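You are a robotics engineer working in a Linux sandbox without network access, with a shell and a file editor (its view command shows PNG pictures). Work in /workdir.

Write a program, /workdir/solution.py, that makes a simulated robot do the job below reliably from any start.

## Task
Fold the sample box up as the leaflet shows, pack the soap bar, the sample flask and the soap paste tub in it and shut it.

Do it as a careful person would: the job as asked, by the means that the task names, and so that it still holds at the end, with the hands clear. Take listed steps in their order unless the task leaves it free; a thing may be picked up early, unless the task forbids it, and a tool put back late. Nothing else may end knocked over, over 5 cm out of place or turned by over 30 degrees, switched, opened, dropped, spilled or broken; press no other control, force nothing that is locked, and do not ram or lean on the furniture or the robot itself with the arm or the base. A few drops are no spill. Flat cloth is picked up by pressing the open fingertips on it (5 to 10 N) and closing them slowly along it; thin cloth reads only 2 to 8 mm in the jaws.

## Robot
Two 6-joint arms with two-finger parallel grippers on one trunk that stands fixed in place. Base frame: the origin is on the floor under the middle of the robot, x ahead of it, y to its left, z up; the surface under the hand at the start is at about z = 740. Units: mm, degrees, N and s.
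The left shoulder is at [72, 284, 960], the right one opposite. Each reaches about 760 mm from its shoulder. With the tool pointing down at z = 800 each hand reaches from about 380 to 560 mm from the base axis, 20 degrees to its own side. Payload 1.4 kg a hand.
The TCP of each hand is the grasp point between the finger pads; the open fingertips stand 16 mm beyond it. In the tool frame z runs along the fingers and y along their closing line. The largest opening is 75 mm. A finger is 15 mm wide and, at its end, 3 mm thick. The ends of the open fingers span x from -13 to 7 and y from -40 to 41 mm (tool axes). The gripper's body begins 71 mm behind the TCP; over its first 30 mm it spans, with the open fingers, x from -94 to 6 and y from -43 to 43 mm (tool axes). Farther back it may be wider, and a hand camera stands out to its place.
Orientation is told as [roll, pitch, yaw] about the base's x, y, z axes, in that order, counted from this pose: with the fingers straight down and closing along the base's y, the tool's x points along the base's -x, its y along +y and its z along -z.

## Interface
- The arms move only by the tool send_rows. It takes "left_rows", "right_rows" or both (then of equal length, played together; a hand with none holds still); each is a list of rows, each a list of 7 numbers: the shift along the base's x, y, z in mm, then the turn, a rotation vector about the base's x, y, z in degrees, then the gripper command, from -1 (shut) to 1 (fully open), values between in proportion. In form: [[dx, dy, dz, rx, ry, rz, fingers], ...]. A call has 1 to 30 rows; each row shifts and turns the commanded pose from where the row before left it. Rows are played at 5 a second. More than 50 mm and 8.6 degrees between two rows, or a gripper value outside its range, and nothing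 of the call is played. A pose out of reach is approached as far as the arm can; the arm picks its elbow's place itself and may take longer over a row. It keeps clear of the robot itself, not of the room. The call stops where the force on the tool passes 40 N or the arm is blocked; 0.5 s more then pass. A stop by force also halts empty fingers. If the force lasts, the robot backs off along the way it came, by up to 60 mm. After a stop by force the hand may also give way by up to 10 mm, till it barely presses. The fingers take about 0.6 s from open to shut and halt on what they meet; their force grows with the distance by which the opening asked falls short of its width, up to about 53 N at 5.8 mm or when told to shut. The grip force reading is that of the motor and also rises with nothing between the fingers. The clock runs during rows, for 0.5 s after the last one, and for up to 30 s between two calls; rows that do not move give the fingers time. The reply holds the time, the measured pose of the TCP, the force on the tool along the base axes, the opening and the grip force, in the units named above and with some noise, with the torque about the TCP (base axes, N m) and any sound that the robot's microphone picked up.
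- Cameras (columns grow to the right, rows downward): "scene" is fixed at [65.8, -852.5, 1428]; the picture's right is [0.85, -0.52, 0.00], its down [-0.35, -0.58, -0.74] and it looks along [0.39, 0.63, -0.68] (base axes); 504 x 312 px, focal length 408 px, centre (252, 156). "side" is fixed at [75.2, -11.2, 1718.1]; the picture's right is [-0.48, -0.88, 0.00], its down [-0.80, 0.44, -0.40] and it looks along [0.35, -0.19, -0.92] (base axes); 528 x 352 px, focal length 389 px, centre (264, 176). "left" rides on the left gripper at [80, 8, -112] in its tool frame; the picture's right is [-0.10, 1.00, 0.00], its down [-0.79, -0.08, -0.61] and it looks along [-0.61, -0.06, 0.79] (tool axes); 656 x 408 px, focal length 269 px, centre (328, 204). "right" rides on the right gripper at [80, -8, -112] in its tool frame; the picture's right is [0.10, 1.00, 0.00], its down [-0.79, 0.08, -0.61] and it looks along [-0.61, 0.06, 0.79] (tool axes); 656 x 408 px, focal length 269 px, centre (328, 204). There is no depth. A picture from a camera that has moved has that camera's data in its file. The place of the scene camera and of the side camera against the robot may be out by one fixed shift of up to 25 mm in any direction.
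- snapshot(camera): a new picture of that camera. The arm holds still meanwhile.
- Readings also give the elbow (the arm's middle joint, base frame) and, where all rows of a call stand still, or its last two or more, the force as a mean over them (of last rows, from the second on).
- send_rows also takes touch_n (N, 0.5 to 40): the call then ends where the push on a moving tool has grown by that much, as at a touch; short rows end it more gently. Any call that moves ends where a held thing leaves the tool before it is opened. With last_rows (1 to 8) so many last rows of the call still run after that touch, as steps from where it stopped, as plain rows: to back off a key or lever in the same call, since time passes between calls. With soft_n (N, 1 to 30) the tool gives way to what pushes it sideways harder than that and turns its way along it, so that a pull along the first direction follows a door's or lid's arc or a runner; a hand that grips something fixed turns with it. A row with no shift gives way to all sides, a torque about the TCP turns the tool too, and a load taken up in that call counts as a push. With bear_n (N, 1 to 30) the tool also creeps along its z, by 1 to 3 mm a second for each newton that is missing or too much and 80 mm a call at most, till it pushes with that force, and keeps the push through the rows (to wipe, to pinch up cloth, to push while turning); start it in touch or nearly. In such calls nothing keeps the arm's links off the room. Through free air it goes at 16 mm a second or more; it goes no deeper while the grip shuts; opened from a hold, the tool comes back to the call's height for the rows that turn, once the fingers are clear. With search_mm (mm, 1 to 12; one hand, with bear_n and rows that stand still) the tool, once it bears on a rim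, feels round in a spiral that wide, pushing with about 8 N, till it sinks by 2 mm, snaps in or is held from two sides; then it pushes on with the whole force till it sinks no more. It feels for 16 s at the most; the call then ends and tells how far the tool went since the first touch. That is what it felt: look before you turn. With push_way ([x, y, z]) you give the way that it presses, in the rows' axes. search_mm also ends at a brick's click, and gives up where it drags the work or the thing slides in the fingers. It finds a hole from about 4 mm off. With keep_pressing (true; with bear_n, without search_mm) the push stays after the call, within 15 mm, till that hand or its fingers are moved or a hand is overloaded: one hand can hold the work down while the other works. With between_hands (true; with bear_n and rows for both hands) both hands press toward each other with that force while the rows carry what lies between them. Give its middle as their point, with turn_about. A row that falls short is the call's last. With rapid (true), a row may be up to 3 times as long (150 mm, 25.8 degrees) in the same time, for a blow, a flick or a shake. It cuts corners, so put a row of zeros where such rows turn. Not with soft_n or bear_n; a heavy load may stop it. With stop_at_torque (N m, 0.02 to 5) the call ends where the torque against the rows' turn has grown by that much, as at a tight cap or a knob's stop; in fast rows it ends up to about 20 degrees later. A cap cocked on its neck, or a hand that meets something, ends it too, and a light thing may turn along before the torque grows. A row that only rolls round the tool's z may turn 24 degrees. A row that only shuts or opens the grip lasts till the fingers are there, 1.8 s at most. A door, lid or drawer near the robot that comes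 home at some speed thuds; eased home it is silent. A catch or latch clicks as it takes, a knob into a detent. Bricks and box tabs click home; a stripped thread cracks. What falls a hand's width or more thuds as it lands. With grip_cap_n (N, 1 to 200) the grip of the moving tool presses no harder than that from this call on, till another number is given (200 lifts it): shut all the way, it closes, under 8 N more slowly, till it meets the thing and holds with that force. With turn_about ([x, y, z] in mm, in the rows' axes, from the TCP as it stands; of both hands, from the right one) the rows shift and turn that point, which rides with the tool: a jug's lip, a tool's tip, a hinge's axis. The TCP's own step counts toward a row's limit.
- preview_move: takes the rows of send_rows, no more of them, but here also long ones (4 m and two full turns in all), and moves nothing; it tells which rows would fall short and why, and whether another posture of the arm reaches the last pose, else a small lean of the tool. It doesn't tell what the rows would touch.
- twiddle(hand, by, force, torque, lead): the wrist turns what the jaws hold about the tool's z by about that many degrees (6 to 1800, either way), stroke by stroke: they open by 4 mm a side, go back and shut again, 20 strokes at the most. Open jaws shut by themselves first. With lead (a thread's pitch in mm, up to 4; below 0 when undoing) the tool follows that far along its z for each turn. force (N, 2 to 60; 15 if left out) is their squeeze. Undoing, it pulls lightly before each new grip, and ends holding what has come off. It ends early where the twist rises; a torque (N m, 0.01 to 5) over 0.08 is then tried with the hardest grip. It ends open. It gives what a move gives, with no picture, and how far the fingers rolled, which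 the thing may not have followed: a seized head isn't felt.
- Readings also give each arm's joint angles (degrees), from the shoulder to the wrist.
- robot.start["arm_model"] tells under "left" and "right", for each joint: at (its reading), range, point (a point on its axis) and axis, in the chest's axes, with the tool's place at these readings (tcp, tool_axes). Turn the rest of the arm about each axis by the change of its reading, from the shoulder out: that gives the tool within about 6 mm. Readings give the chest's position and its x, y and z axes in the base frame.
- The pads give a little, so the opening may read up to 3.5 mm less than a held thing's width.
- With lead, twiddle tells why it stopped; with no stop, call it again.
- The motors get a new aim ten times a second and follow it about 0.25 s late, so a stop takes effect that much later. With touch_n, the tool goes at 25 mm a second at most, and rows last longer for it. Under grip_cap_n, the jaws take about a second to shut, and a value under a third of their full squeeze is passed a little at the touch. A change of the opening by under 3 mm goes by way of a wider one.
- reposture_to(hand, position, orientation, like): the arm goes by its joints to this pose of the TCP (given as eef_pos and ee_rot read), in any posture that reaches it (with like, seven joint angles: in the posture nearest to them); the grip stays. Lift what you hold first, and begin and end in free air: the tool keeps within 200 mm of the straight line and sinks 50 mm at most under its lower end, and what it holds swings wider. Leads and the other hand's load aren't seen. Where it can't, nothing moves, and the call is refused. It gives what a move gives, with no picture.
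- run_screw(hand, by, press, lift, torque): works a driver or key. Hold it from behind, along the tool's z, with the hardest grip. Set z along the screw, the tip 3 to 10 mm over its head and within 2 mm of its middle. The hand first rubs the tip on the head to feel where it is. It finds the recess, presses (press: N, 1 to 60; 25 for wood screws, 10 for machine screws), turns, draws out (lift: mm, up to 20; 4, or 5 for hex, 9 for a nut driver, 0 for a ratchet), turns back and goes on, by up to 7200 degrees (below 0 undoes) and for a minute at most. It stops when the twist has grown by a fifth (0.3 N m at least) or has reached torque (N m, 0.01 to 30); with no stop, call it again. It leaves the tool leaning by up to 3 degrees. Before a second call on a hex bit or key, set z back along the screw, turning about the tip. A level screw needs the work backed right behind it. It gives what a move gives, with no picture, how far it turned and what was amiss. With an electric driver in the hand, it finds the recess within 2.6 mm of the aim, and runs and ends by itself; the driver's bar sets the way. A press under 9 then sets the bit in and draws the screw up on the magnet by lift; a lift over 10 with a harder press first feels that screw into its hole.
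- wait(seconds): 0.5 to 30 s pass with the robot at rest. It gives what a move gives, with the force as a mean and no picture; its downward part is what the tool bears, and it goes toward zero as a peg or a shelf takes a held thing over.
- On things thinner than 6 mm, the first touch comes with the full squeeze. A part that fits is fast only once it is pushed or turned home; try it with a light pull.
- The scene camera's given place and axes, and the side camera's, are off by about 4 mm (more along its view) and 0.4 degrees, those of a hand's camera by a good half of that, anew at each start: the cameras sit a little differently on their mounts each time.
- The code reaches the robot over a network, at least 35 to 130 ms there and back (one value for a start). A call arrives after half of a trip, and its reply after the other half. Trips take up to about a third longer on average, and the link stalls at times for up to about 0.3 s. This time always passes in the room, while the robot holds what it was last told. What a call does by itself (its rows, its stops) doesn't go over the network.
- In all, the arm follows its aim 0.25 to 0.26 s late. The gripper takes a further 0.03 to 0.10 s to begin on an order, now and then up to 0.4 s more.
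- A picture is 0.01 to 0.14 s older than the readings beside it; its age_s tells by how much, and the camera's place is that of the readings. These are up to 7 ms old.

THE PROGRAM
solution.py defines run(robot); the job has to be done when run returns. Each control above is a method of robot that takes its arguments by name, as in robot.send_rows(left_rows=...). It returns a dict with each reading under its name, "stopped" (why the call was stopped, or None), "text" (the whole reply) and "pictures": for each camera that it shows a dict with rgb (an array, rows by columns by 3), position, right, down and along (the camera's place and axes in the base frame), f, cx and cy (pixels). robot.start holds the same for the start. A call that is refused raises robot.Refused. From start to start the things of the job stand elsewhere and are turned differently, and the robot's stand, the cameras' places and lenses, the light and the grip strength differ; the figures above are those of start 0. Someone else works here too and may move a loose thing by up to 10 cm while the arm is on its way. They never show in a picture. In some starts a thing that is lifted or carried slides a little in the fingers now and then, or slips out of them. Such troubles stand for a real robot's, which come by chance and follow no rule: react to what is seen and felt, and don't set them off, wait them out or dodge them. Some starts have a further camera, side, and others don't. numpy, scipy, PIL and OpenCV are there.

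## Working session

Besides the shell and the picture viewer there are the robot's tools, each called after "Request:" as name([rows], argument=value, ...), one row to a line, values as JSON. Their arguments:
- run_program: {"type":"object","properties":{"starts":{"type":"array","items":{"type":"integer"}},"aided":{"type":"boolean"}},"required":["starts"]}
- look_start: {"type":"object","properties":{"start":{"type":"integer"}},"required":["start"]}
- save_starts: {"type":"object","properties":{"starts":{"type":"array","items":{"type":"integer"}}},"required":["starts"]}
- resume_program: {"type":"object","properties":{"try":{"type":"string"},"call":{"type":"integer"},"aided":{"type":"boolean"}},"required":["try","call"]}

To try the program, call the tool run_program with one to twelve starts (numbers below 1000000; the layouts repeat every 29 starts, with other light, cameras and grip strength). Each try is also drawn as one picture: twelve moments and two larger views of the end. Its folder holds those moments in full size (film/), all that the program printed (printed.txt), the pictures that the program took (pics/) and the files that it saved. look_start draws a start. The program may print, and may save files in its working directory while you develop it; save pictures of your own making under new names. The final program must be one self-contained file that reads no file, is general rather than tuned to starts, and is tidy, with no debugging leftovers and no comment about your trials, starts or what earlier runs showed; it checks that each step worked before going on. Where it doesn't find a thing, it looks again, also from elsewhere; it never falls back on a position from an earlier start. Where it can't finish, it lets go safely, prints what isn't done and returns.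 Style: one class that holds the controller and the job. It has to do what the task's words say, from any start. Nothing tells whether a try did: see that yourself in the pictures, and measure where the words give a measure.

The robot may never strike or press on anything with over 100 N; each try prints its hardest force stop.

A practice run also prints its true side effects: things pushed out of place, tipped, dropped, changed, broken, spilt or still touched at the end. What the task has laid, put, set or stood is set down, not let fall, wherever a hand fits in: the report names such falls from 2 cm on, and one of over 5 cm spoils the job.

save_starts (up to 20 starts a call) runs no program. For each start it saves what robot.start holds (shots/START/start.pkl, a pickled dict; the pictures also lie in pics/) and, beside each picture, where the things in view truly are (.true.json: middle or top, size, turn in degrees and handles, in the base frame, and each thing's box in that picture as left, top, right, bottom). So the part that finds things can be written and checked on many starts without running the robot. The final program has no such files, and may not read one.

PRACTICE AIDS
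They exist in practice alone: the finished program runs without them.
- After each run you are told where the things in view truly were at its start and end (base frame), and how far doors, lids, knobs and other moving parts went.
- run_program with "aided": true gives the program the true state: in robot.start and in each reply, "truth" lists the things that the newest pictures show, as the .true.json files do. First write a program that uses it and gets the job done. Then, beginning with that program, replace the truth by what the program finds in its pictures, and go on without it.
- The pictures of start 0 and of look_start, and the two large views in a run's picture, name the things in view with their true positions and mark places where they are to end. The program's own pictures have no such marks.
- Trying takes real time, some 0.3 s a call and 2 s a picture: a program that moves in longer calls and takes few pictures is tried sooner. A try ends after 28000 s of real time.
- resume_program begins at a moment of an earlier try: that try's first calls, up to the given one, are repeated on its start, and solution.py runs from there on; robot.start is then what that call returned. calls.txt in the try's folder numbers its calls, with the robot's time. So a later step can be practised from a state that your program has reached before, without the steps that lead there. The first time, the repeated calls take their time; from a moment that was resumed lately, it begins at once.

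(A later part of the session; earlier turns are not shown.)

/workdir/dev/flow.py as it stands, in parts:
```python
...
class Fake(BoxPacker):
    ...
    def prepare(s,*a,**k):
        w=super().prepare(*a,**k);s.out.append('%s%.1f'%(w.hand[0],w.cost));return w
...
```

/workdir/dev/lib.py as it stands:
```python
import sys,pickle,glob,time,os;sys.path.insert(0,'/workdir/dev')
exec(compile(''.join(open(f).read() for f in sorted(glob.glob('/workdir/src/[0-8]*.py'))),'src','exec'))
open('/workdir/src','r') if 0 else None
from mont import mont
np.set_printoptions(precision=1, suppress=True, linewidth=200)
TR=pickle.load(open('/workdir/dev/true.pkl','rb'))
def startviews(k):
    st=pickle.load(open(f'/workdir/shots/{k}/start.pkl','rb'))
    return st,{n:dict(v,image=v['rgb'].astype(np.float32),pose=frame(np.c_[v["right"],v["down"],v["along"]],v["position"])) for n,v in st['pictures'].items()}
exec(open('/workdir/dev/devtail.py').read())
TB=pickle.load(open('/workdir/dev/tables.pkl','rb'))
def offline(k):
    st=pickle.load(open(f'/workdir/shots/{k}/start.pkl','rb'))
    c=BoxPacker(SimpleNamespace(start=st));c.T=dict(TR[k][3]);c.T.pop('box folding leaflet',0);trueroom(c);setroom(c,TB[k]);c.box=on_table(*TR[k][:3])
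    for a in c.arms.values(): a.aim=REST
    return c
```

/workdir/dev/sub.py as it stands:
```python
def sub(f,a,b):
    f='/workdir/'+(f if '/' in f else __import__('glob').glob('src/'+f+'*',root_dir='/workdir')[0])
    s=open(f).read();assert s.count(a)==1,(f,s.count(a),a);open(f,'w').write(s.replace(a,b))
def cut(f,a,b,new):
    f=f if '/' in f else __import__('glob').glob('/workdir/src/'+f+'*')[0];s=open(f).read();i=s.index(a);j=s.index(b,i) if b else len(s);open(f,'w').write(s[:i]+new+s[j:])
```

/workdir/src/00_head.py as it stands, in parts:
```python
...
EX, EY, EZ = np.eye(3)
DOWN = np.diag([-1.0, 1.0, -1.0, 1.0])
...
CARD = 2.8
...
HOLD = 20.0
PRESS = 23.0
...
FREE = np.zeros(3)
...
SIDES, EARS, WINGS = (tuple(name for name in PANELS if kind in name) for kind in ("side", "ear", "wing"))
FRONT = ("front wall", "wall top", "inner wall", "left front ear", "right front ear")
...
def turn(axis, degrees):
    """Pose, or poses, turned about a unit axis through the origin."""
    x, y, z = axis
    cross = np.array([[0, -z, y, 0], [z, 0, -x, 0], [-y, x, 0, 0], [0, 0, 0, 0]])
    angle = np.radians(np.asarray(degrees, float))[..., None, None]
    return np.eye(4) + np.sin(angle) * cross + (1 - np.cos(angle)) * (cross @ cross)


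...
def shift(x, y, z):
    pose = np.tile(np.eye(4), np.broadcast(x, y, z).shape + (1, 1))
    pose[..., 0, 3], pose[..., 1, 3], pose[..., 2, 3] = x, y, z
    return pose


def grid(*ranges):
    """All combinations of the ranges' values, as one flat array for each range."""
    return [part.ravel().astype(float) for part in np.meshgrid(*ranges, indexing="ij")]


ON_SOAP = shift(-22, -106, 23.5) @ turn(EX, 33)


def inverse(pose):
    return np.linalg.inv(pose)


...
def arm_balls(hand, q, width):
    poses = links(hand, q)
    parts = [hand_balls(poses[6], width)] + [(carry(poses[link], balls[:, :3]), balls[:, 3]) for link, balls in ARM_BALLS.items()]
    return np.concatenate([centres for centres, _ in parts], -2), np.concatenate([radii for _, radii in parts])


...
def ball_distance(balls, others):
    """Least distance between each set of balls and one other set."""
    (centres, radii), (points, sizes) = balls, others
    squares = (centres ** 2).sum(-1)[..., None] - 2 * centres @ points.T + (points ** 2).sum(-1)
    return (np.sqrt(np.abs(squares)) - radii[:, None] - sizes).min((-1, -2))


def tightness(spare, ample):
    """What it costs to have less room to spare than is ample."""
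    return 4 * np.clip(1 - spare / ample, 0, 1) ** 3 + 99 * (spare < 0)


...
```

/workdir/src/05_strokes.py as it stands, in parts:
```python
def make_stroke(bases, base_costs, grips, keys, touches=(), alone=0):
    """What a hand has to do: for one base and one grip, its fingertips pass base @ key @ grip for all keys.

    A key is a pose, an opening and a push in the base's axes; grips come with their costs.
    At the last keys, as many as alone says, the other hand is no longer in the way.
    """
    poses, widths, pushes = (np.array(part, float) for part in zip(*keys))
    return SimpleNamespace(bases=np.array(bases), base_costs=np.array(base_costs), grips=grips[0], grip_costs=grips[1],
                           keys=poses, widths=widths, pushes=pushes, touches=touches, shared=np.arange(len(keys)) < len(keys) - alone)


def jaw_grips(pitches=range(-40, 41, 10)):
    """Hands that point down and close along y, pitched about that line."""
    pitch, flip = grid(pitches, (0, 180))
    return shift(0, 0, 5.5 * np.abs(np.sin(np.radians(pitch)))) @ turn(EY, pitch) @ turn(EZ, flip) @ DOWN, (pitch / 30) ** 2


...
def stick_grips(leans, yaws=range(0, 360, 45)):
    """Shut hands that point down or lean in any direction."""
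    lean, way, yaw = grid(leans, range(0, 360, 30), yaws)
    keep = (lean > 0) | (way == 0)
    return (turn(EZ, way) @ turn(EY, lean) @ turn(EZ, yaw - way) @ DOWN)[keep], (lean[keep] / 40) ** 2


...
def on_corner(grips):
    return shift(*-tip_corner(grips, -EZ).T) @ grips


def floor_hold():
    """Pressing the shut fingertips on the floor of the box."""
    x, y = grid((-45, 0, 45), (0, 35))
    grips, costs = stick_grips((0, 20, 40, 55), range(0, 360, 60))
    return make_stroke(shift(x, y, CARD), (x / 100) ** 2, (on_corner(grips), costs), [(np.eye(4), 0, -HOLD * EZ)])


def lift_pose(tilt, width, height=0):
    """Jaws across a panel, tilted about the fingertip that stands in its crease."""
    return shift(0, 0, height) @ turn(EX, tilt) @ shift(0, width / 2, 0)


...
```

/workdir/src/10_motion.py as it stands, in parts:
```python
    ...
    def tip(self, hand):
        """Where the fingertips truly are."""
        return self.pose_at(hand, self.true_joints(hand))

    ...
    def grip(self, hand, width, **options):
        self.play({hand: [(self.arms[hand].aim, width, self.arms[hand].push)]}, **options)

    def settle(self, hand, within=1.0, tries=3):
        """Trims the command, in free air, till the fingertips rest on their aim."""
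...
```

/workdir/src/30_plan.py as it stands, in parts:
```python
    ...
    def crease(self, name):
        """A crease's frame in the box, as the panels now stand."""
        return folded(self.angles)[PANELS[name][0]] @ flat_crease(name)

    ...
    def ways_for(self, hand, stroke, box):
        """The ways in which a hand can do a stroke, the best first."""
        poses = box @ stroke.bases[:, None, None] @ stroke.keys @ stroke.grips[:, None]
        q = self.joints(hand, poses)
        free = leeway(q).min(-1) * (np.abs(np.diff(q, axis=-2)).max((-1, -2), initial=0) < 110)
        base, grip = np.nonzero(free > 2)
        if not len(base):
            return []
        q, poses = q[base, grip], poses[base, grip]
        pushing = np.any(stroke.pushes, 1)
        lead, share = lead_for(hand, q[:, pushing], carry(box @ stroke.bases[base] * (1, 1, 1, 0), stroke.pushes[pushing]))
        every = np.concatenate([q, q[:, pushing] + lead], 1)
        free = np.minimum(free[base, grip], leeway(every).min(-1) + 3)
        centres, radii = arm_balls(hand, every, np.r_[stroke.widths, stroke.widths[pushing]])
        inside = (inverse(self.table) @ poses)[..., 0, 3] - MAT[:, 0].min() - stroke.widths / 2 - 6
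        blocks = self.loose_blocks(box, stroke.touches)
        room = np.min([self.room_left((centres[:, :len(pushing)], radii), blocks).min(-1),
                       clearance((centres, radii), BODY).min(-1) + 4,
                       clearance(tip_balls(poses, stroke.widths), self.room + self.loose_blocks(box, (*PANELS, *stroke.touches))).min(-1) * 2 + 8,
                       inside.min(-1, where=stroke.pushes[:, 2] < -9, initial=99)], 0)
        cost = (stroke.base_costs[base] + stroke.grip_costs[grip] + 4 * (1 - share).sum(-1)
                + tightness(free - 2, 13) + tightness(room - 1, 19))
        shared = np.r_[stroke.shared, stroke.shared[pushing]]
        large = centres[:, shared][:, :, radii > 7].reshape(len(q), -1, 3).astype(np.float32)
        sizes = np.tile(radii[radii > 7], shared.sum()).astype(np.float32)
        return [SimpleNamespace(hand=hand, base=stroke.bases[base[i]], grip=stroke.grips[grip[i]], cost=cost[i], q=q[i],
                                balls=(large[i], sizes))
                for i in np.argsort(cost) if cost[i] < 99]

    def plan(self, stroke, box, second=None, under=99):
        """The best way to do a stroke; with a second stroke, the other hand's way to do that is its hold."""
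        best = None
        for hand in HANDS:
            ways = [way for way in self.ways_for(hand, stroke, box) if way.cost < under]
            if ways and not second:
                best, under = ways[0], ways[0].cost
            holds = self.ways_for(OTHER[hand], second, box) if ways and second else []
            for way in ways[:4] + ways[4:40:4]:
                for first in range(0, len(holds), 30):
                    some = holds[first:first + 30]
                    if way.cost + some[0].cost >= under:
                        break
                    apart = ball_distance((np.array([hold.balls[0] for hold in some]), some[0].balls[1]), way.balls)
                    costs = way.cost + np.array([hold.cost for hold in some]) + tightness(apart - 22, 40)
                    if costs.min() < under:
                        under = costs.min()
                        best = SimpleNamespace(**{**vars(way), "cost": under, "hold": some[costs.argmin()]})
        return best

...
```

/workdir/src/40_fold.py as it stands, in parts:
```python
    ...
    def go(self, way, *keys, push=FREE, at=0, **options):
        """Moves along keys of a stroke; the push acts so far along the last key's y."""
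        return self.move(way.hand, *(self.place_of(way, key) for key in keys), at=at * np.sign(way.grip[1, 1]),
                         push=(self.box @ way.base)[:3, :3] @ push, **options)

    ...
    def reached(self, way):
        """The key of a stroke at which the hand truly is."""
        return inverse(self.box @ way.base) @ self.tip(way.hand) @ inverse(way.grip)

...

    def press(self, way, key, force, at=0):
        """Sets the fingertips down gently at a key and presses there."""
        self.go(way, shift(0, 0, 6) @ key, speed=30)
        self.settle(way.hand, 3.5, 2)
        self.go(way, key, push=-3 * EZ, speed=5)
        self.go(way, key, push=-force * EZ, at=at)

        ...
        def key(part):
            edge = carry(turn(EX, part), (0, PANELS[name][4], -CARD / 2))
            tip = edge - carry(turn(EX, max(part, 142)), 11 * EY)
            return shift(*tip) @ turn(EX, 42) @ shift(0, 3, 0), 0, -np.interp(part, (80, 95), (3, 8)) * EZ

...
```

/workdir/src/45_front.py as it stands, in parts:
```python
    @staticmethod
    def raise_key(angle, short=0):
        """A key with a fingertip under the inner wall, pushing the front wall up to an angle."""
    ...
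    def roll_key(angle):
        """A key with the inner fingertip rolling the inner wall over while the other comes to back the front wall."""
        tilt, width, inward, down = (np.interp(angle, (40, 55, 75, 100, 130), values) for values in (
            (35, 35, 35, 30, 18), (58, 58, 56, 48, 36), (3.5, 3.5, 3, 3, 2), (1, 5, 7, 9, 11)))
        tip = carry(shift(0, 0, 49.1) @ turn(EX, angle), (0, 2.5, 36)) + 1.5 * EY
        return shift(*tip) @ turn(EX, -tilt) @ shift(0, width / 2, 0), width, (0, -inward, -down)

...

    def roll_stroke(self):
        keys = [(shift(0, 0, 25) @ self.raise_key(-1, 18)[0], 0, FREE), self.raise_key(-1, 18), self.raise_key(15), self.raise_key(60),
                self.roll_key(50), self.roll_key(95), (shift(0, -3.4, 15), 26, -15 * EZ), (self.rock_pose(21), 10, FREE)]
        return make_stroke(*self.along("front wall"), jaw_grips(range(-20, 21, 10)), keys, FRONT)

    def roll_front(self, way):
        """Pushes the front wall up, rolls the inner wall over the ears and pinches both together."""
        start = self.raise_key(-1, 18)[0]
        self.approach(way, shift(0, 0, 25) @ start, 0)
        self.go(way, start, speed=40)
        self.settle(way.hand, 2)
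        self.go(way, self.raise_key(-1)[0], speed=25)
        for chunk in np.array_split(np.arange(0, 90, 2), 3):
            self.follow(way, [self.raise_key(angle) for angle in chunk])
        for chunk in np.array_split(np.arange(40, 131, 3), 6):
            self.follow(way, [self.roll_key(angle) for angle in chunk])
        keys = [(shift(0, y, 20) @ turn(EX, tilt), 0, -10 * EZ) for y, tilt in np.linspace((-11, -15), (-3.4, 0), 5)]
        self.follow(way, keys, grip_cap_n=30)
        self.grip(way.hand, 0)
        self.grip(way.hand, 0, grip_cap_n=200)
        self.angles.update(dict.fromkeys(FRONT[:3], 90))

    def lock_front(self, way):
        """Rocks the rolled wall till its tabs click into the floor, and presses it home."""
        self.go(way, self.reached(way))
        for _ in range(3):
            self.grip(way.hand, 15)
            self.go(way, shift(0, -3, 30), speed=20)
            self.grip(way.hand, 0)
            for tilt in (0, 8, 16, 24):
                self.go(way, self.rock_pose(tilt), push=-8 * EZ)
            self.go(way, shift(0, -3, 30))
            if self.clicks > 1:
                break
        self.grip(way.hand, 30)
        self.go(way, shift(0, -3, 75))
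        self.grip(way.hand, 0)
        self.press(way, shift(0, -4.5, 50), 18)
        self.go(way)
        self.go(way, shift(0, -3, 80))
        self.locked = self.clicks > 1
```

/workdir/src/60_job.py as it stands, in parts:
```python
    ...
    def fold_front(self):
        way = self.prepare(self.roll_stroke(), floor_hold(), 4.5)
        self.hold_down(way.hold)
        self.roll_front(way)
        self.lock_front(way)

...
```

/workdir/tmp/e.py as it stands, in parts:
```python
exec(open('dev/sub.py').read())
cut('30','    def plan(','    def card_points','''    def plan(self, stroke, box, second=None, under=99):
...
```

```bash
cd /workdir; dev/l 7 | awk '/MARK 10 /{exit}{print}' | cut -c1-150
```

```text
/workdir/runs/083_start4
cpu 1
== STEP 8 crease the wall top
 way right cost 0.86 base [-0. -125.2 1.6] z [0.3 -0. -0.9] x [-0.9 -0. -0.3]
194 567.4 R aim[0 -154 27] e[-3.4 -0.2 -1.9] F[1 0 2] w71.5 g0 
195 look right 
196 569.0 R aim[0 -154 9] e[-4.2 -0.4 -2.2] F[1 0 2] w71.5 g0 
197 570.1 R aim[0 -154 9] e[-1.2 0.1 -1.6] F[-3 -1 1] w71.5 g0 
198 572.1 R aim[0 -154 3] e[-2.9 -0.8 0.3] F[-1 1 8] w71.4 g0 
199 573.1 R aim[0 -154 3] e[-3.1 -1.6 -0.6] F[-1 3 17] w71.6 g0 
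200 574.2 R aim[0 -154 3] e[-3.6 -2.2 -1.1] F[-1 0 17] w60.6 g5 box(406 -85 741 y-11 t0)
201 575.6 R aim[0 -154 4] e[-6. -3.5 -3.4] F[-1 -4 24] w60.2 g5 wt=1
202 581.3 R aim[0 -154 4] e[-6.2 -3.6 -3.9] F[-1 -3 25] w60.0 g16 
203 584.6 R aim[0 -145 23] e[-4.4 -1.5 -6.7] F[0 -2 21] w44.2 g0 box(406 -85 742 y-11 t0) iw=11 wt=4
205 606.1 R aim[0 -145 23] e[-4.4 -3. -4.7] F[0 -3 21] w49.9 g0 
206 609.1 R aim[0 -151 5] e[-2.9 -9.5 0.8] F[2 0 7] w51.1 g0 
!! failed the card slipped out of the fingers
207 610.2 R aim[0 -151 5] e[0.3 -5.6 1.5] F[2 1 -1] w51.5 g0 box(407 -82 742 y-11 t0)
208 611.2 L aim[-180 396 309] e[-1.3 0.1 8.2] F[0 -1 0] w30.3 g0 box(408 -80 742 y-11 t0)
209 612.5 R aim[-12 -151 38] e[0.1 -0.4 -1.6] F[4 0 -2] w51.5 g0 
210 615.5 R aim[-60 -272 309] e[-2.3 -0.3 2.3] F[0 1 -2] w51.5 g0 
211 look scene 
212 620.8 R aim[-8 65 132] e[-2.7 0.9 -1.6] F[-2 -5 0] w75.1 g0 
213 look right 
214 626.0 R aim[-62 -273 309] e[-2.4 -0.7 -0.4] F[3 1 3] w75.1 g0 
MARK 8 call 214
cpu 1
== STEP 9 crease the wall top
 way right cost 0.86 base [-0. -125.2 1.3] z [0.3 0. -0.9] x [-0.9 0. -0.3]
215 629.3 R aim[0 -154 27] e[-3.2 -1.7 -4.] F[1 -1 2] w72.0 g0 
216 look right 
217 630.9 R aim[0 -154 9] e[-2.3 -1.3 -2.7] F[1 -1 2] w72.0 g0 
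218 632.0 R aim[0 -154 9] e[-0.8 -0.1 -1.7] F[1 -2 -3] w72.0 g0 
219 634.0 R aim[0 -154 3] e[-1.4 -0.2 0.8] F[-3 -1 10] w71.9 g0 
220 635.1 R aim[0 -154 3] e[-1.8 -1.2 -0.1] F[0 1 17] w71.9 g0 box(407 -80 742 y-11 t0)
221 636.2 R aim[0 -154 3] e[-1.6 -0.4 -0.1] F[-2 0 18] w60.6 g4 Rfe=87 box(407 -83 742 y-11 t0) bw=-0
222 637.6 R aim[0 -154 3] e[-5.2 -2. -3.2] F[-1 -2 25] w60.6 g3 
223 643.2 R aim[0 -154 3] e[-6.2 -2.3 -3.2] F[-1 -3 25] w60.0 g16 bw=0
224 646.7 R aim[0 -145 23] e[-3.3 -1.7 -5.8] F[0 -2 22] w45.0 g10 iw=57 wt=11
226 668.3 R aim[0 -145 23] e[-3.2 -2.8 -4.2] F[0 -2 22] w49.7 g0 iw=25 wt=4
227 671.6 R aim[0 -151 4] e[-3.2 -9.6 0.9] F[1 0 8] w50.7 g0 
!! failed the card slipped out of the fingers
228 672.6 R aim[0 -151 4] e[-2.8 -8.4 1.3] F[1 -1 4] w50.7 g0 
229 673.9 L aim[-182 395 309] e[-2. 0.1 8.2] F[0 -1 0] w30.3 g0 
230 675.2 R aim[-12 -151 38] e[2.7 0. -0.2] F[3 0 0] w51.0 g0 box(407 -80 742 y-11 t0) fw=1 wt=5
231 678.2 R aim[-62 -273 309] e[0.2 -0. 1.4] F[-1 0 -3] w51.0 g0 
232 look scene 
233 683.5 R aim[-8 65 132] e[-3.3 -0.6 -2.7] F[-2 -6 0] w75.1 g0 
234 look right 
235 688.8 R aim[-61 -273 309] e[-2.2 -0.7 -0.6] F[2 0 2] w75.1 g0 
MARK 9 call 235
cpu 1
== STEP 10 roll the front wall over
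 way right cost 2.16 base [24. -81.5 1.4] z [0. 0. -1.] x [-1. 0. 0.]
 way left cost 1.89 base [0. 35. 2.8] z [0.3 -0.6 -0.8] x [-0.9 -0.1 -0.3]
236 693.4 L aim[5 33 31] e[-2.7 -0.4 -0.4] F[1 1 2] w0.0 g39 
237 look left 
238 695.0 L aim[5 33 12] e[-2.1 -1.9 2.5] F[1 0 2] w0.0 g39 
239 696.0 L aim[5 33 12] e[-2. -0.6 -1.6] F[-4 1 2] w0.0 g39 
240 698.1 L aim[5 33 6] e[-1.9 1.7 -1.6] F[-2 0 6] w0.0 g39 box(407 -80 741 y-11 t0)
241 699.7 L aim[5 33 6] e[-6.3 2.2 -7.2] F[-4 1 22] w0.0 g39 
242 702.8 R aim[24 -192 32] e[-3.5 -1.1 -3.6] F[1 0 2] w0.0 g36 
243 look right 
244 704.4 R aim[24 -192 7] e[-1.5 -0.7 -2.5] F[1 1 2] w0.0 g37 
245 705.4 R aim[24 -192 7] e[0.1 -0.5 -1.] F[0 1 -2] w0.0 g37 
246 706.9 R aim[24 -174 7] e[-1.2 -0.1 -3.1] F[3 -2 0] w0.0 g37 wt=6
247 711.0 R aim[24 -145 55] e[-2.5 3.7 0.8] F[1 -2 -3] w4.0 g0 fw=25 iw=41 wt=13
248 715.2 R aim[24 -123 69] e[-0.6 4.3 3.] F[0 -3 -3] w37.9 g0 Lfe=82 Rs=83 fw=52 iw=44 wt=14
249 718.9 R aim[24 -88 65] e[2.2 7.4 4.9] F[-3 -2 3] w57.8 g0 Lfe=88 Ls=81 Rfe=88 fw=80 iw=42 wt=13
250 720.8 R aim[24 -79 57] e[2.4 9.4 2.7] F[1 -1 4] w57.8 g1 fw=83 iw=53 wt=17
251 722.5 R aim[24 -73 49] e[2.8 7.6 -3.1] F[1 -1 6] w57.8 g1 fw=82 iw=71 wt=18
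252 724.6 R aim[24 -69 42] e[2.2 5.7 -6.4] F[-3 -2 5] w53.4 g1 Lfe=92 Ls=82 fw=83 iw=87
253 726.3 R aim[24 -68 35] e[2.2 3.5 -7.5] F[-3 -2 5] w48.1 g1 Lfe=89 Ls=84 Rfe=89 Rs=84 fw=85 iw=103 wt=16
254 727.9 R aim[24 -69 29] e[1.6 2.6 -11.6] F[-4 -2 4] w41.8 g1 Lfe=90 Ls=85 Rfe=90 Rs=85 fw=89 iw=119
255 729.7 R aim[24 -71 24] e[0.8 5. -10.6] F[-3 -1 5] w35.3 g2 Ls=86 Rs=86 fw=90 iw=124 wt=18
256 731.5 R aim[24 -78 21] e[-0.3 3.1 -15.9] F[-4 -2 3] w16.4 g17 Ls=87 Rs=87 fw=91 iw=125 wt=44
257 732.3 R aim[24 -78 21] e[-0.5 -0.3 -17.2] F[-3 -1 3] w9.1 g24 iw=124 wt=54
258 733.2 R aim[24 -78 21] e[-0.3 -0.3 -17.4] F[-2 1 3] w8.0 g54 Ls=88 Rs=88 iw=123 wt=57
259 734.4 R aim[24 -78 4] e[0.6 0.9 -0.1] F[3 1 7] w8.0 g54 iw=122
260 736.5 R aim[24 -78 4] e[1.1 3. 0.4] F[0 1 0] w15.4 g3 fw=90 iw=121 wt=50
261 738.5 R aim[24 -78 31] e[-2. 3. -13.7] F[0 2 -5] w15.4 g3 wt=47
262 739.5 R aim[24 -78 31] e[-2.5 1.1 -11.7] F[0 2 -10] w8.3 g50 box(407 -80 742 y-11 t0) fw=91 iw=123 wt=56
263 740.6 R aim[24 -79 31] e[-2.1 0.8 -13.1] F[0 3 -7] w8.3 g50 iw=122 wt=57
264 741.6 R aim[24 -80 31] e[-1.1 2.1 -12.6] F[-7 -8 3] w9.0 g54 box(408 -80 742 y-11 t0) bw=1 iw=121 wt=59
265 742.6 R aim[24 -81 32] e[2.4 5.4 -5.] F[-5 -10 7] w10.4 g54 box(410 -79 746 y-10 t4) bw=4 iw=120 wt=60
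266 743.7 R aim[24 -82 32] e[2.6 6. -4.3] F[-4 -11 9] w14.1 g54 box(410 -79 747 y-10 t4) iw=118 wt=61
267 745.6 R aim[24 -78 31] e[2.3 1.7 -12.4] F[5 4 -6] w8.2 g52 box(409 -80 741 y-10 t0) bw=0 iw=121 wt=58
268 747.4 R aim[24 -78 31] e[2. 4. -7.6] F[2 3 -4] w15.1 g3 box(410 -80 741 y-10 t0) fw=90 iw=117 wt=49
269 748.2 R aim[24 -78 31] e[2.1 3.9 -7.5] F[2 3 -4] w15.1 g3 
270 749.3 R aim[24 -78 31] e[1.9 2.9 -7.4] F[4 3 0] w8.0 g50 fw=91 iw=123 wt=56
271 750.3 R aim[24 -78 31] e[2.2 2.6 -8.8] F[3 4 2] w8.3 g49 wt=57
272 751.4 R aim[24 -80 31] e[1.7 2.7 -9.] F[-5 -8 6] w9.2 g54 iw=120 wt=59
273 752.4 R aim[24 -81 32] e[2. 3.9 -7.1] F[-5 -9 6] w11.7 g54 box(410 -80 743 y-10 t1) bw=1 iw=119 wt=60
274 753.4 R aim[24 -82 32] e[2.2 4.5 -5.7] F[-4 -11 8] w15.0 g54 box(410 -80 744 y-10 t2) bw=2 iw=118 wt=61
275 755.4 R aim[24 -78 31] e[2.8 2.4 -7.7] F[6 5 -2] w8.2 g54 box(410 -80 741 y-10 t0) bw=0 iw=121 wt=58
276 756.4 R aim[24 -78 31] e[2.4 4. -4.5] F[2 2 -3] w13.6 g4 Ls=87 Rs=87 fw=90 iw=119 wt=50
277 757.8 R aim[24 -78 31] e[2.6 4.1 -3.5] F[4 2 -3] w13.6 g3 iw=118
278 758.8 R aim[24 -78 31] e[2.3 3.1 -2.8] F[4 4 0] w8.3 g54 Ls=88 Rs=88 fw=91 iw=123 wt=55
279 759.8 R aim[24 -78 31] e[2.7 2.6 -3.4] F[1 4 4] w8.2 g54 
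280 760.9 R aim[24 -80 31] e[2.2 3.3 -4.6] F[-4 -6 7] w9.3 g54 iw=121 wt=59
281 761.9 R aim[24 -81 32] e[2. 3.8 -5.2] F[-4 -9 8] w11.4 g54 iw=119 wt=60
282 762.9 R aim[24 -82 32] e[2.1 3.8 -5.9] F[-3 -9 8] w14.5 g54 iw=118 wt=61
283 764.5 R aim[24 -78 31] e[3.2 2.7 -2.9] F[7 5 0] w7.9 g54 iw=122 wt=57
284 765.5 R aim[24 -78 31] e[3. 6.9 0.6] F[4 4 -1] w30.0 g0 Lfe=89 Rfe=89 fw=86 iw=96 wt=45
285 766.9 R aim[24 -78 76] e[0.9 0.9 -1.3] F[0 1 -3] w30.0 g0 Lfe=84 Ls=84 Rfe=88 Rs=84 fw=52 iw=72 wt=34
286 768.0 R aim[24 -78 76] e[-1.7 -0.3 -0.3] F[0 1 -2] w0.0 g41 
287 769.4 R aim[24 -77 57] e[0.2 -1. 1.1] F[0 0 2] w0.0 g41 iw=75
288 771.3 R aim[24 -77 51] e[0.2 -1.1 2.3] F[-1 -1 7] w0.0 g41 Lfe=85 Ls=85 fw=50 iw=81 wt=35
289 772.7 R aim[24 -77 51] e[0.4 -0.7 -3.8] F[2 -1 21] w0.0 g42 Lfe=88 Ls=90 Rfe=90 Rs=90 iw=86 wt=38
290 774.5 R aim[24 -77 51] e[0.3 -0.4 -2.4] F[0 -2 7] w0.0 g41 
291 775.8 R aim[24 -78 81] e[0.7 1.1 -1.5] F[-1 1 -2] w0.0 g41 Lfe=84 Ls=84 Rfe=88 Rs=84 iw=72 wt=34
292 777.4 L aim[5 33 6] e[0.2 1.9 -3.2] F[-2 2 3] w0.0 g39 Lbe=88 box(411 -80 741 y-10 t0)
293 780.7 R aim[-61 -273 309] e[-1.9 -0.3 1.2] F[2 1 1] w0.0 g41 
294 781.9 L aim[-6 52 32] e[1.6 -1.4 2.3] F[3 -2 -2] w0.0 g39 
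295 786.2 L aim[-181 395 309] e[0.6 1.9 2.4] F[-1 -1 -3] w0.0 g40 
296 look scene 
297 791.5 R aim[-8 65 132] e[-2. 2.2 -3.8] F[-3 -5 0] w75.1 g0 
298 look right 
299 796.7 R aim[-70 -272 309] e[-1.9 0.8 -0.6] F[2 1 2] w75.1 g0 
```

```bash
cd /workdir; for d in runs/0[0-3]*; do echo -n "$(basename $d) $(stat -c %y $d/calls.txt | cut -c12-19) $(tail -1 $d/calls.txt | cut -c1-18); "; done; echo; ps aux | head -20 | cut -c1-150; ls runs/083_start4 | head -8; python3 - <<'E'
import glob,os
fs=sorted(glob.glob('/workdir/runs/083_start4/state_*.pkl'),key=os.path.getmtime)
print([round(os.path.getmtime(f)-os.path.getmtime(fs[0])) for f in fs])
E
```

```text
003_start0  ; 004_start0 00:00:00 15 16.5 s snapshot; 005_start0 00:00:00 31 42.2 s snapshot; 006_start5 00:00:00 256 256.7 s send_r; 006_start7 00:00:00 256 259.1 s send_r; 007_start7 00:00:00 60 76.2 s send_row; 008_start7 00:00:00 55 80.4 s wait; 009_start5 00:00:00 72 106.2 s send_ro; 010_start5 00:00:00 23 43.7 s send_row; 011_start5 00:00:00 52 80.4 s wait; 012_start5 00:00:00 79 97.0 s send_row; 013_start5 00:00:00 91 109.1 s send_ro; 014_start5 00:00:00 83 219.8 s snapsho; 015_start5 00:00:00 64 91.0 s snapshot; 016_start5 00:00:00 49 76.3 s snapshot; 017_start5 00:00:00 51 80.6 s snapshot; 018_start5 00:00:00 79 210.6 s snapsho; 019_start5 00:00:00 125 380.0 s snapsh; 020_start7 00:00:00 86 130.8 s send_ro; 021_start7 00:00:00 86 127.1 s send_ro; 022_start7 00:00:00 48 91.0 s send_row; 023_start7 00:00:00 85 141.4 s snapsho; 024_start7 00:00:00 32 59.3 s snapshot; 025_start7 00:00:00 184 58.1 s preview; 026_start4  ; 027_start4 00:00:00 38 74.5 s send_row; 028_start4 00:00:00 103 218.8 s snapsh; 029_start3  ; 030_start3 00:00:00 124 210.6 s snapsh; 031_start18 00:00:00 201 281.9 s send_r; 032_start18 00:00:00 192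 428.3 s snapsh; 033_start18 00:00:00 173 308.0 s send_r; 033_start5 00:00:00 173 307.8 s send_r; 034_start18 00:00:00 258 533.9 s snapsh; 035_start18 00:00:00 324 668.5 s snapsh; 036_start18 00:00:00 394 797.3 s snapsh; 037_start18 00:00:00 389 779.1 s send_r; 038_start18 00:00:00 401 803.2 s snapsh; 039_start18 00:00:00 397 801.2 s snapsh; 
USER       PID %CPU %MEM    VSZ   RSS TTY      STAT START   TIME COMMAND
root         1  0.2  0.3  66208 13972 ?        S<Ll Dec22   1:31 /process_api --firecracker-init --addr 0.0.0.0:2024 --max-ws-buffer-size 32768 --bloc
root         2  0.0  0.0      0     0 ?        S    Dec22   0:00 [kthreadd]
root         3  0.0  0.0      0     0 ?        S    Dec22   0:00 [pool_workqueue_release]
root         4  0.0  0.0      0     0 ?        I<   Dec22   0:00 [kworker/R-rcu_gp]
root         5  0.0  0.0      0     0 ?        I<   Dec22   0:00 [kworker/R-sync_wq]
root         6  0.0  0.0      0     0 ?        I<   Dec22   0:00 [kworker/R-kvfree_rcu_reclaim]
root         7  0.0  0.0      0     0 ?        I<   Dec22   0:00 [kworker/R-slub_flushwq]
root         8  0.0  0.0      0     0 ?        I<   Dec22   0:00 [kworker/R-netns]
root        10  0.0  0.0      0     0 ?        I<   Dec22   0:00 [kworker/0:0H-kblockd]
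root        13  0.0  0.0      0     0 ?        I<   Dec22   0:00 [kworker/R-mm_percpu_wq]
root        14  0.0  0.0      0     0 ?        S    Dec22   0:00 [ksoftirqd/0]
root        15  0.0  0.0      0     0 ?        I    Dec22   0:03 [rcu_preempt]
root        16  0.0  0.0      0     0 ?        S    Dec22   0:00 [rcu_exp_par_gp_kthread_worker/0]
root        17  0.0  0.0      0     0 ?        S    Dec22   0:00 [rcu_exp_gp_kthread_worker]
root        18  0.0  0.0      0     0 ?        S    Dec22   0:00 [migration/0]
root        19  0.0  0.0      0     0 ?        I<   Dec22   0:00 [kworker/R-vmap_drain]
root        20  0.0  0.0      0     0 ?        I<   Dec22   0:00 [kworker/R-vmap_drain_helpers]
root        21  0.0  0.0      0     0 ?        S    Dec22   0:00 [cpuhp/0]
root        22  0.0  0.0      0     0 ?        S    Dec22   0:00 [cpuhp/1]
calls.txt
film
film.png
log.txt
moves.pk
pics
printed.txt
solution.py
[0, 170, 265, 351, 404, 468, 520, 584, 645, 765, 901, 949, 1089, 1222, 1363, 1498]stat: cannot statx 'runs/003_start0/calls.txt': No such file or directory
tail: cannot open 'runs/003_start0/calls.txt' for reading: No such file or directory
stat: cannot statx 'runs/026_start4/calls.txt': No such file or directory
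tail: cannot open 'runs/026_start4/calls.txt' for reading: No such file or directory
stat: cannot statx 'runs/029_start3/calls.txt': No such file or directory
tail: cannot open 'runs/029_start3/calls.txt' for reading: No such file or directory
```

View /workdir/runs/083_start4/film.png

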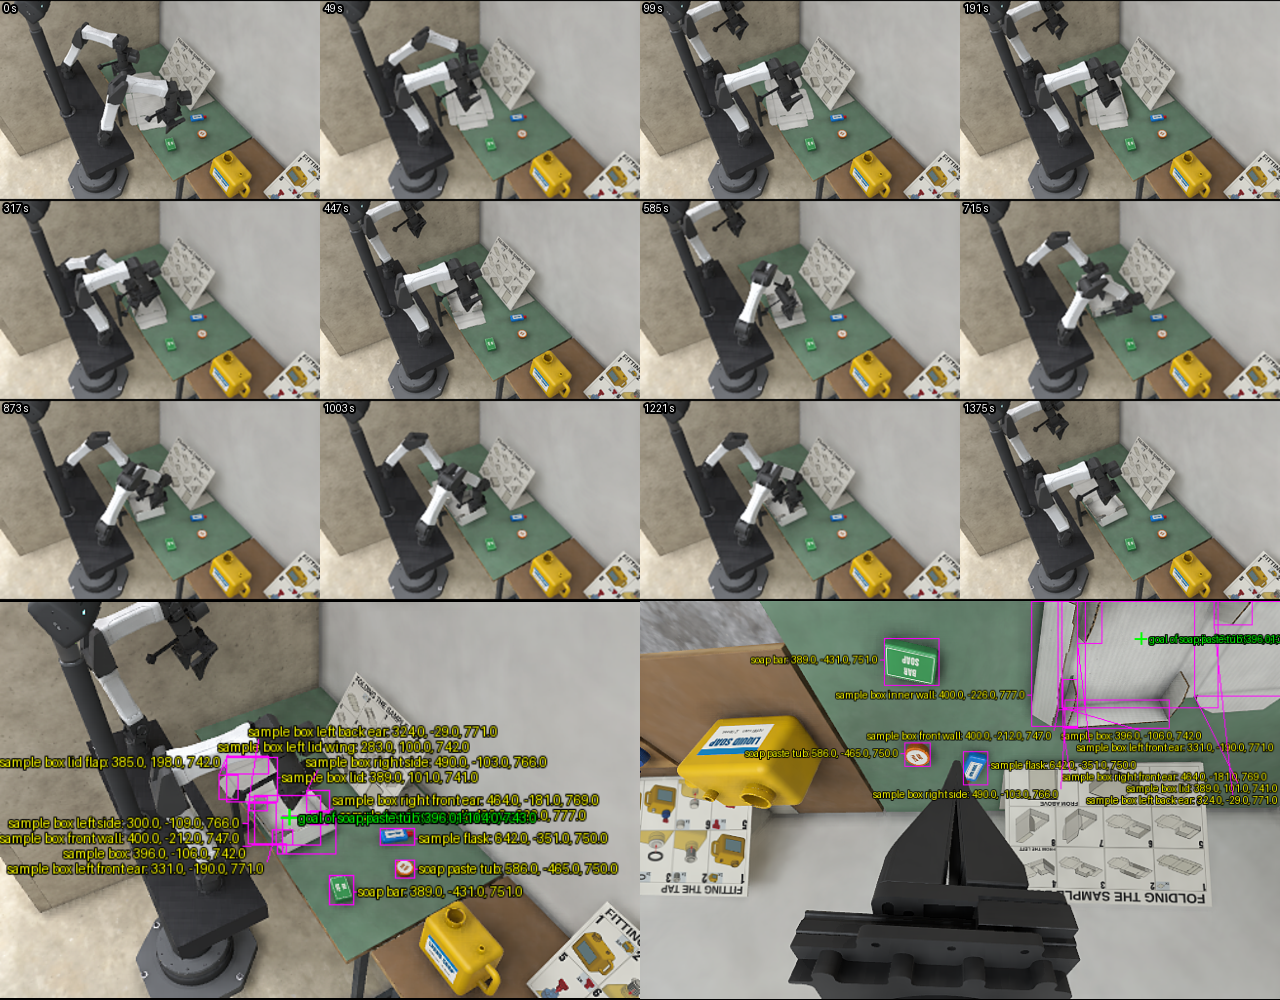

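```bash
cd /workdir; for d in runs/033* runs/006*; do echo $d $(find $d -maxdepth 1 -type f -newermt 2026-01-01 -printf '%TT\n' | cut -c1-8 | grep -v 00:00:00| sort | sed -n '1p;$p'); done; python3 - <<'E'
import glob,os,re
d='/workdir/runs/083_start4/'
clock={int(l.split()[0]):float(l.split()[1]) for l in open(d+'calls.txt') if l[0].isdigit()}
fs=sorted(glob.glob(d+'v*.pkl'))
p=None
for f in fs[:46]:
    n=int(os.path.basename(f)[1:4]);t=os.path.getmtime(f)
    if p: print('%d:%dc,%.0fs,%.0fr'%(n,n-p[0],clock[n]-clock[p[0]],t-p[1]),end=' ')
    p=n,t
E
```

```text
runs/033_start18 15:42:18 15:47:50
runs/033_start5 15:42:15 15:47:43
runs/006_start5 13:35:24 13:39:18
runs/006_start7 13:35:25 13:39:26
4:3c,7s,8r 7:3c,9s,10r 10:3c,10s,11r 13:3c,8s,9r 16:3c,9s,9r 18:2c,6s,7r 20:2c,5s,6r 23:3c,10s,9r 26:3c,10s,9r 28:2c,4s,5r 30:2c,5s,5r 32:2c,5s,6r 34:2c,5s,6r 36:2c,5s,6r 38:2c,4s,4r 41:3c,8s,8r 61:20c,80s,127r 63:2c,4s,6r 66:3c,8s,12r 88:22c,82s,152r 90:2c,4s,6r 93:3c,11s,14r 109:16c,43s,75r 111:2c,5s,6r 114:3c,9s,11r 128:14c,37s,69r 130:2c,5s,6r 133:3c,9s,9r 147:14c,38s,40r 149:2c,5s,5r 152:3c,10s,8r 169:17c,39s,50r 171:2c,5s,5r 174:3c,10s,8r 190:16c,37s,40r 192:2c,5s,4r 195:3c,9s,7r 211:16c,48s,53r 213:2c,5s,4r 216:3c,9s,7r 232:16c,49s,50r 234:2c,5s,4r 237:3c,10s,7r 243:6c,9s,9r 296:53c,83s,99r 
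```

```bash
cd /workdir; free -m | head -2; cat > tmp/t2.py <<'E'
exec(open('/workdir/dev/flow.py').read().split("if __name__")[0])
def roll0(self,E):
    keys = [(shift(0, 0, 25) @ self.raise_key(-1, 18)[0], 0, FREE), self.raise_key(-1, 18), self.raise_key(15), self.raise_key(60),
                self.roll_key(50), self.roll_key(95), (shift(0, -3.4, 15), 26, -15 * EZ)]
    if not E: return make_stroke(self.crease('front wall')@shift(np.array([-55,-30,0,30,55]),0,0),[0]*5, jaw_grips(range(-20, 21, 10)), keys, FRONT)
    g,c=jaw_grips(range(-30, 31, 10));k=(g[:,0,0]*E>0)&(g[:,2,0]<0.2)
    return make_stroke(self.crease('front wall')@shift(np.array([45,65])*E,0,0),[0]*2,(g[k],c[k]),keys,FRONT)
def fold_front(s):
    s.out=[]
    way=s.prepare(roll0(s,0), floor_hold(), 4.5)
    P=arm_balls(way.hand,way.q[-1],12)
    grips,costs=stick_grips((0,20,35,50),range(0,360,30))
    st=make_stroke(s.crease('front wall')@shift(np.arange(-75,76,25),-4,54),[0]*7,(on_corner(grips),costs),[(shift(0,0,20),0,FREE),(np.eye(4),0,-22*EZ)],FRONT+SIDES)
    ws=s.ways_for(way.hold.hand,st,s.box)
    if ws:
        ap=ball_distance((np.array([w.balls[0] for w in ws]),ws[0].balls[1]),P);c=np.array([w.cost for w in ws])+tightness(ap-22,40);i=c.argmin()
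        s.out.append('A %.1f apart %.0f lean %.0f uP %.0f uH %.0f'%(c[i],ap[i],np.degrees(np.arccos(-ws[i].grip[2,2])),way.base[0,3],ws[i].base[0,3]))
    else: s.out.append('A none')
    for E in (1,-1):
        g=turn(EZ,180*(E>0))@DOWN@turn(EY,-25);assert g[0,0]*E>0
        if g[2,0]<0: g=g@turn(EY,50)
        st=make_stroke(s.crease('front wall')@shift(np.array([45,65])*E,0,0),[0]*2,(g[None],np.zeros(1)),[(shift(0,-3.4,10),12,-15*EZ)],FRONT+SIDES)
        ws=s.ways_for(way.hand,st,s.box);s.out.append('E%d %s'%(E,'%.1f'%ws[0].cost if ws else '-'))
    raise InterruptedError
Fake.fold_front=fold_front
with Pool(2) as p:
    for l in p.imap(f,range(29)): print(l[:-5])
E
timeout 550 python3 tmp/t2.py
```

```text
               total        used        free      shared  buff/cache   available
Mem:            3984         229        3840          13          76        3754
0 (0) 3s r1.6 A 104.8 apart -6 lean 20 uP 30 uH -75 E1 0.0 E-1 - 
1 (46) 4s r1.3 A 0.3 apart 51 lean 20 uP -55 uH 75 E1 - E-1 - 
2 (90) 8s >(-335,-120,60) l2.8 A 106.6 apart -6 lean 50 uP -30 uH -75 E1 - E-1 0.0 
3 (0) 3s >(-335,30,10) r1.9 A 0.9 apart 49 lean 35 uP -55 uH 75 E1 - E-1 - 
4 (0) 2s r1.1 A 7.5 apart 24 lean 50 uP 30 uH -75 E1 0.0 E-1 - 
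5 (0) 2s r1.0 A 6.2 apart 26 lean 50 uP 30 uH -75 E1 0.0 E-1 - 
6 (46) 3s r1.3 A 0.7 apart 43 lean 20 uP -55 uH 75 E1 - E-1 - 
7 (46) 2s r1.7 A 0.3 apart 54 lean 20 uP -55 uH 75 E1 - E-1 - 
8 (44) 7s r2.8 A 0.4 apart 51 lean 20 uP -55 uH 75 E1 - E-1 - 
9 (45) 1s r1.7 A 103.0 apart -36 lean 0 uP 0 uH 75 E1 - E-1 - 
10 (0) 3s r2.7 A 1.4 apart 41 lean 35 uP -30 uH 75 E1 - E-1 - 
11 (46) 1s r1.2 A 0.8 apart 57 lean 35 uP -55 uH 75 E1 - E-1 - 
12 (90) 8s >(-315,-120,70) l3.4 A 107.1 apart 6 lean 50 uP -55 uH 25 E1 - E-1 0.0 
13 (46) 2s r3.4 A 0.4 apart 49 lean 20 uP -55 uH 75 E1 - E-1 - 
14 (45) 2s >(-295,-90,0) r1.3 A 0.7 apart 42 lean 20 uP -55 uH 75 E1 - E-1 - 
15 (46) 5s r1.5 A 0.3 apart 54 lean 20 uP -55 uH 75 E1 - E-1 - 
16 (45) 2s r1.4 A 0.3 apart 54 lean 20 uP -55 uH 75 E1 - E-1 - 
17 (2) 3s r1.6 A 103.0 apart -45 lean 0 uP 0 uH 75 E1 - E-1 - 
18 (44) 3s r1.3 A 0.7 apart 42 lean 20 uP -55 uH 75 E1 - E-1 - 
19 (45) 1s r1.3 A 0.6 apart 44 lean 20 uP -55 uH 75 E1 - E-1 - 
20 (46) 3s r3.3 A 0.3 apart 52 lean 20 uP -55 uH 75 E1 - E-1 - 
21 (45) 3s r1.3 A 0.7 apart 43 lean 20 uP -55 uH 75 E1 - E-1 - 
22 (44) 3s r2.5 A 0.4 apart 51 lean 20 uP -55 uH 75 E1 - E-1 - 
23 (90) 6s >(-295,-60,30) l5.1 A 105.4 apart -19 lean 35 uP -55 uH -75 E1 0.0 E-1 0.0 
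24 (45) 3s r1.3 A 0.3 apart 52 lean 20 uP -55 uH 75 E1 - E-1 - 
25 (48) 4s r1.3 A 0.3 apart 51 lean 20 uP -55 uH 75 E1 - E-1 - 
26 (90) 6s l0.3 >(-315,-120,70) l4.0 A 107.3 apart 6 lean 50 uP -55 uH 25 E1 - E-1 0.0 
27 (90) 6s >(-335,-90,60) l4.0 A 106.8 apart -10 lean 50 uP -30 uH 25 E1 - E-1 0.0 
28 (45) 3s r2.2 A 1.8 apart 47 lean 50 uP -55 uH 75 E1 - E-1 - 
```

```bash
cd /workdir; python3 - <<'E'
exec(open('dev/sub.py').read())
cut('45','''    @staticmethod
    def rock_pose''','    def roll_front','''    def roll_stroke(self):
        keys = [(shift(0, 0, 25) @ self.raise_key(-1, 18)[0], 0, FREE), self.raise_key(-1, 18), self.raise_key(15), self.raise_key(60),
                self.roll_key(50), self.roll_key(95), (shift(0, -3.4, 15), 14, -10 * EZ)]
        places = np.array([-65, -45, -25, 25, 45, 65])
        return make_stroke(self.crease("front wall") @ shift(places, 0, 0), (places / 100) ** 2, jaw_grips(range(-20, 21, 10)), keys, FRONT)

''')
cut('45','    def lock_front','','''    def lock_front(self, way):
        """One hand keeps the rolled wall shut while the other presses on it till its tabs click into the floor."""
        hold = way.hold
        self.go(way, self.reached(way))
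        self.go(hold)
        self.go(hold, shift(0, 0, 60), shift(0, 0, 15) @ ON_WALL)
        for offset in (0, 4, -4, 0):
            top = shift(0, offset + (inverse(self.box) @ self.tip(way.hand))[1, 3] + 78.5, 0) @ ON_WALL
            self.press(hold, top, PRESS, within=1.5)
            for width in (14, 0, 13, 0, 13):
                self.grip(way.hand, width)
            self.go(hold)
            self.go(hold, shift(0, 0, 15) @ top)
            if self.clicks > 1:
                break
        self.locked = self.clicks > 1
        self.grip(way.hand, 30)
        self.go(way, shift(0, -3, 75))

''')
sub('40','def press(self, way, key, force, at=0):','def press(self, way, key, force, at=0, within=3.5):')
sub('40','self.settle(way.hand, 3.5, 2)','self.settle(way.hand, within, 2)')
sub('00','ON_SOAP = shift(-22, -106, 23.5) @ turn(EX, 33)','ON_SOAP = shift(-22, -106, 23.5) @ turn(EX, 33)\nON_WALL = shift(0, -101.5, 51)')
sub('05','def lift_pose','''def lock_stroke():
    """Pressing the shut fingertips on the floor of the box, and then across the top of its front wall."""
    yaw, pitch, lean, flip = grid((-25, 0, 25), (-10, 0, 10), range(-30, 31, 10), (-90, 90))
    grips = on_corner(turn(EZ, yaw + flip) @ turn(EY, pitch) @ turn(EX, lean) @ DOWN)
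    places = np.array([-68, -50, 50, 68])
    return make_stroke(shift(places, 25, CARD), 0 * places, (grips, (yaw / 60) ** 2 + (pitch / 15) ** 2 + (lean / 35) ** 2),
                       [(np.eye(4), 0, -HOLD * EZ), (ON_WALL, 0, -PRESS * EZ)], FRONT, 1)


def lift_pose''')
sub('05','At the last keys, as many as alone says, the other hand is no longer in the way.','At the last keys, as many as alone says, the other hand has come to its own last key.')
sub('30','''balls=(large[i], sizes))''','''balls=(large[i], sizes), last=(centres[i, len(pushing) - 1], radii))''')
sub('30','''                    apart = ball_distance((np.array([hold.balls[0] for hold in some]), some[0].balls[1]), way.balls)
''','''                    apart = np.minimum(ball_distance((np.array([hold.balls[0] for hold in some]), some[0].balls[1]), way.balls),
                                       ball_distance((np.array([hold.last[0] for hold in some]), way.last[1]), way.last))
''')
sub('60','self.prepare(self.roll_stroke(), floor_hold(), 4.5)','self.prepare(self.roll_stroke(), lock_stroke(), 4.5)')
E
cat > tmp/t2.py <<'E'
exec(open('/workdir/dev/flow.py').read().split("if __name__")[0])
def fold_front(s):
    s.out=[]
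    way=s.prepare(s.roll_stroke(), lock_stroke(), 4.5)
    s.out.append('uP %.0f uH %.0f ap %.0f;'%(way.base[0,3],way.hold.base[0,3],ball_distance(way.last,way.hold.last)))
    raise InterruptedError
Fake.fold_front=fold_front
with Pool(2) as p:
    for l in p.imap(f,range(29)): print(l[:-5],end=' ')
E
timeout 550 python3 tmp/t2.py
```

```text
0 (0) 13s >(-295,90,30) r5.2 uP -65 uH 50 ap 40;  1 (46) 4s r3.6 uP -65 uH 50 ap 40;  2 (90) 22s FAIL no arm can get  3 (0) 2s r4.6 uP -65 uH 50 ap 40;  4 (0) 25s >(-335,150,10) r6.0 uP -65 uH 50 ap 26;  5 (0) 23s >(-355,120,20) r5.3 uP -65 uH 50 ap 26;  6 (46) 3s r3.6 uP -65 uH 50 ap 40;  7 (46) 2s r3.6 uP -65 uH 50 ap 40;  8 (44) 7s r3.8 uP -65 uH 50 ap 40;  9 (45) 2s >(-315,-60,-10) r3.6 uP -65 uH 50 ap 40;  10 (0) 2s r4.9 uP -65 uH 50 ap 28;  11 (46) 1s r3.6 uP -65 uH 50 ap 40;  12 (90) 21s FAIL no arm can get  13 (46) 2s r4.2 uP -65 uH 50 ap 40;  14 (45) 2s >(-295,-90,0) r3.6 uP -65 uH 50 ap 40;  15 (46) 5s r3.9 uP -65 uH 50 ap 40;  16 (45) 2s r3.6 uP -65 uH 50 ap 40;  17 (2) 4s >(-275,0,10) r3.7 uP -65 uH 50 ap 40;  18 (44) 3s r3.6 uP -65 uH 50 ap 40;  19 (45) 1s r3.6 uP -65 uH 50 ap 40;  20 (46) 2s r4.0 uP -65 uH 50 ap 40;  21 (45) 3s r3.6 uP -65 uH 50 ap 40;  22 (44) 3s r3.7 uP -65 uH 50 ap 40;  23 (90) 20s FAIL no arm can get  24 (45) 3s r3.6 uP -65 uH 50 ap 40;  25 (48) 4s r3.6 uP -65 uH 50 ap 40;  26 (90) 17s l1.1 l1.8 >(-355,-210,-170) r8.4 uP 65 uH -68 ap 42;  27 (90) 25s l2.4 l1.7 l1.1 >(-375,-180,-170) r12.8 uP 45 uH -68 ap 23;  28 (45) 4s >(-335,-60,-10) r3.6 uP -65 uH 50 ap 40;  
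```

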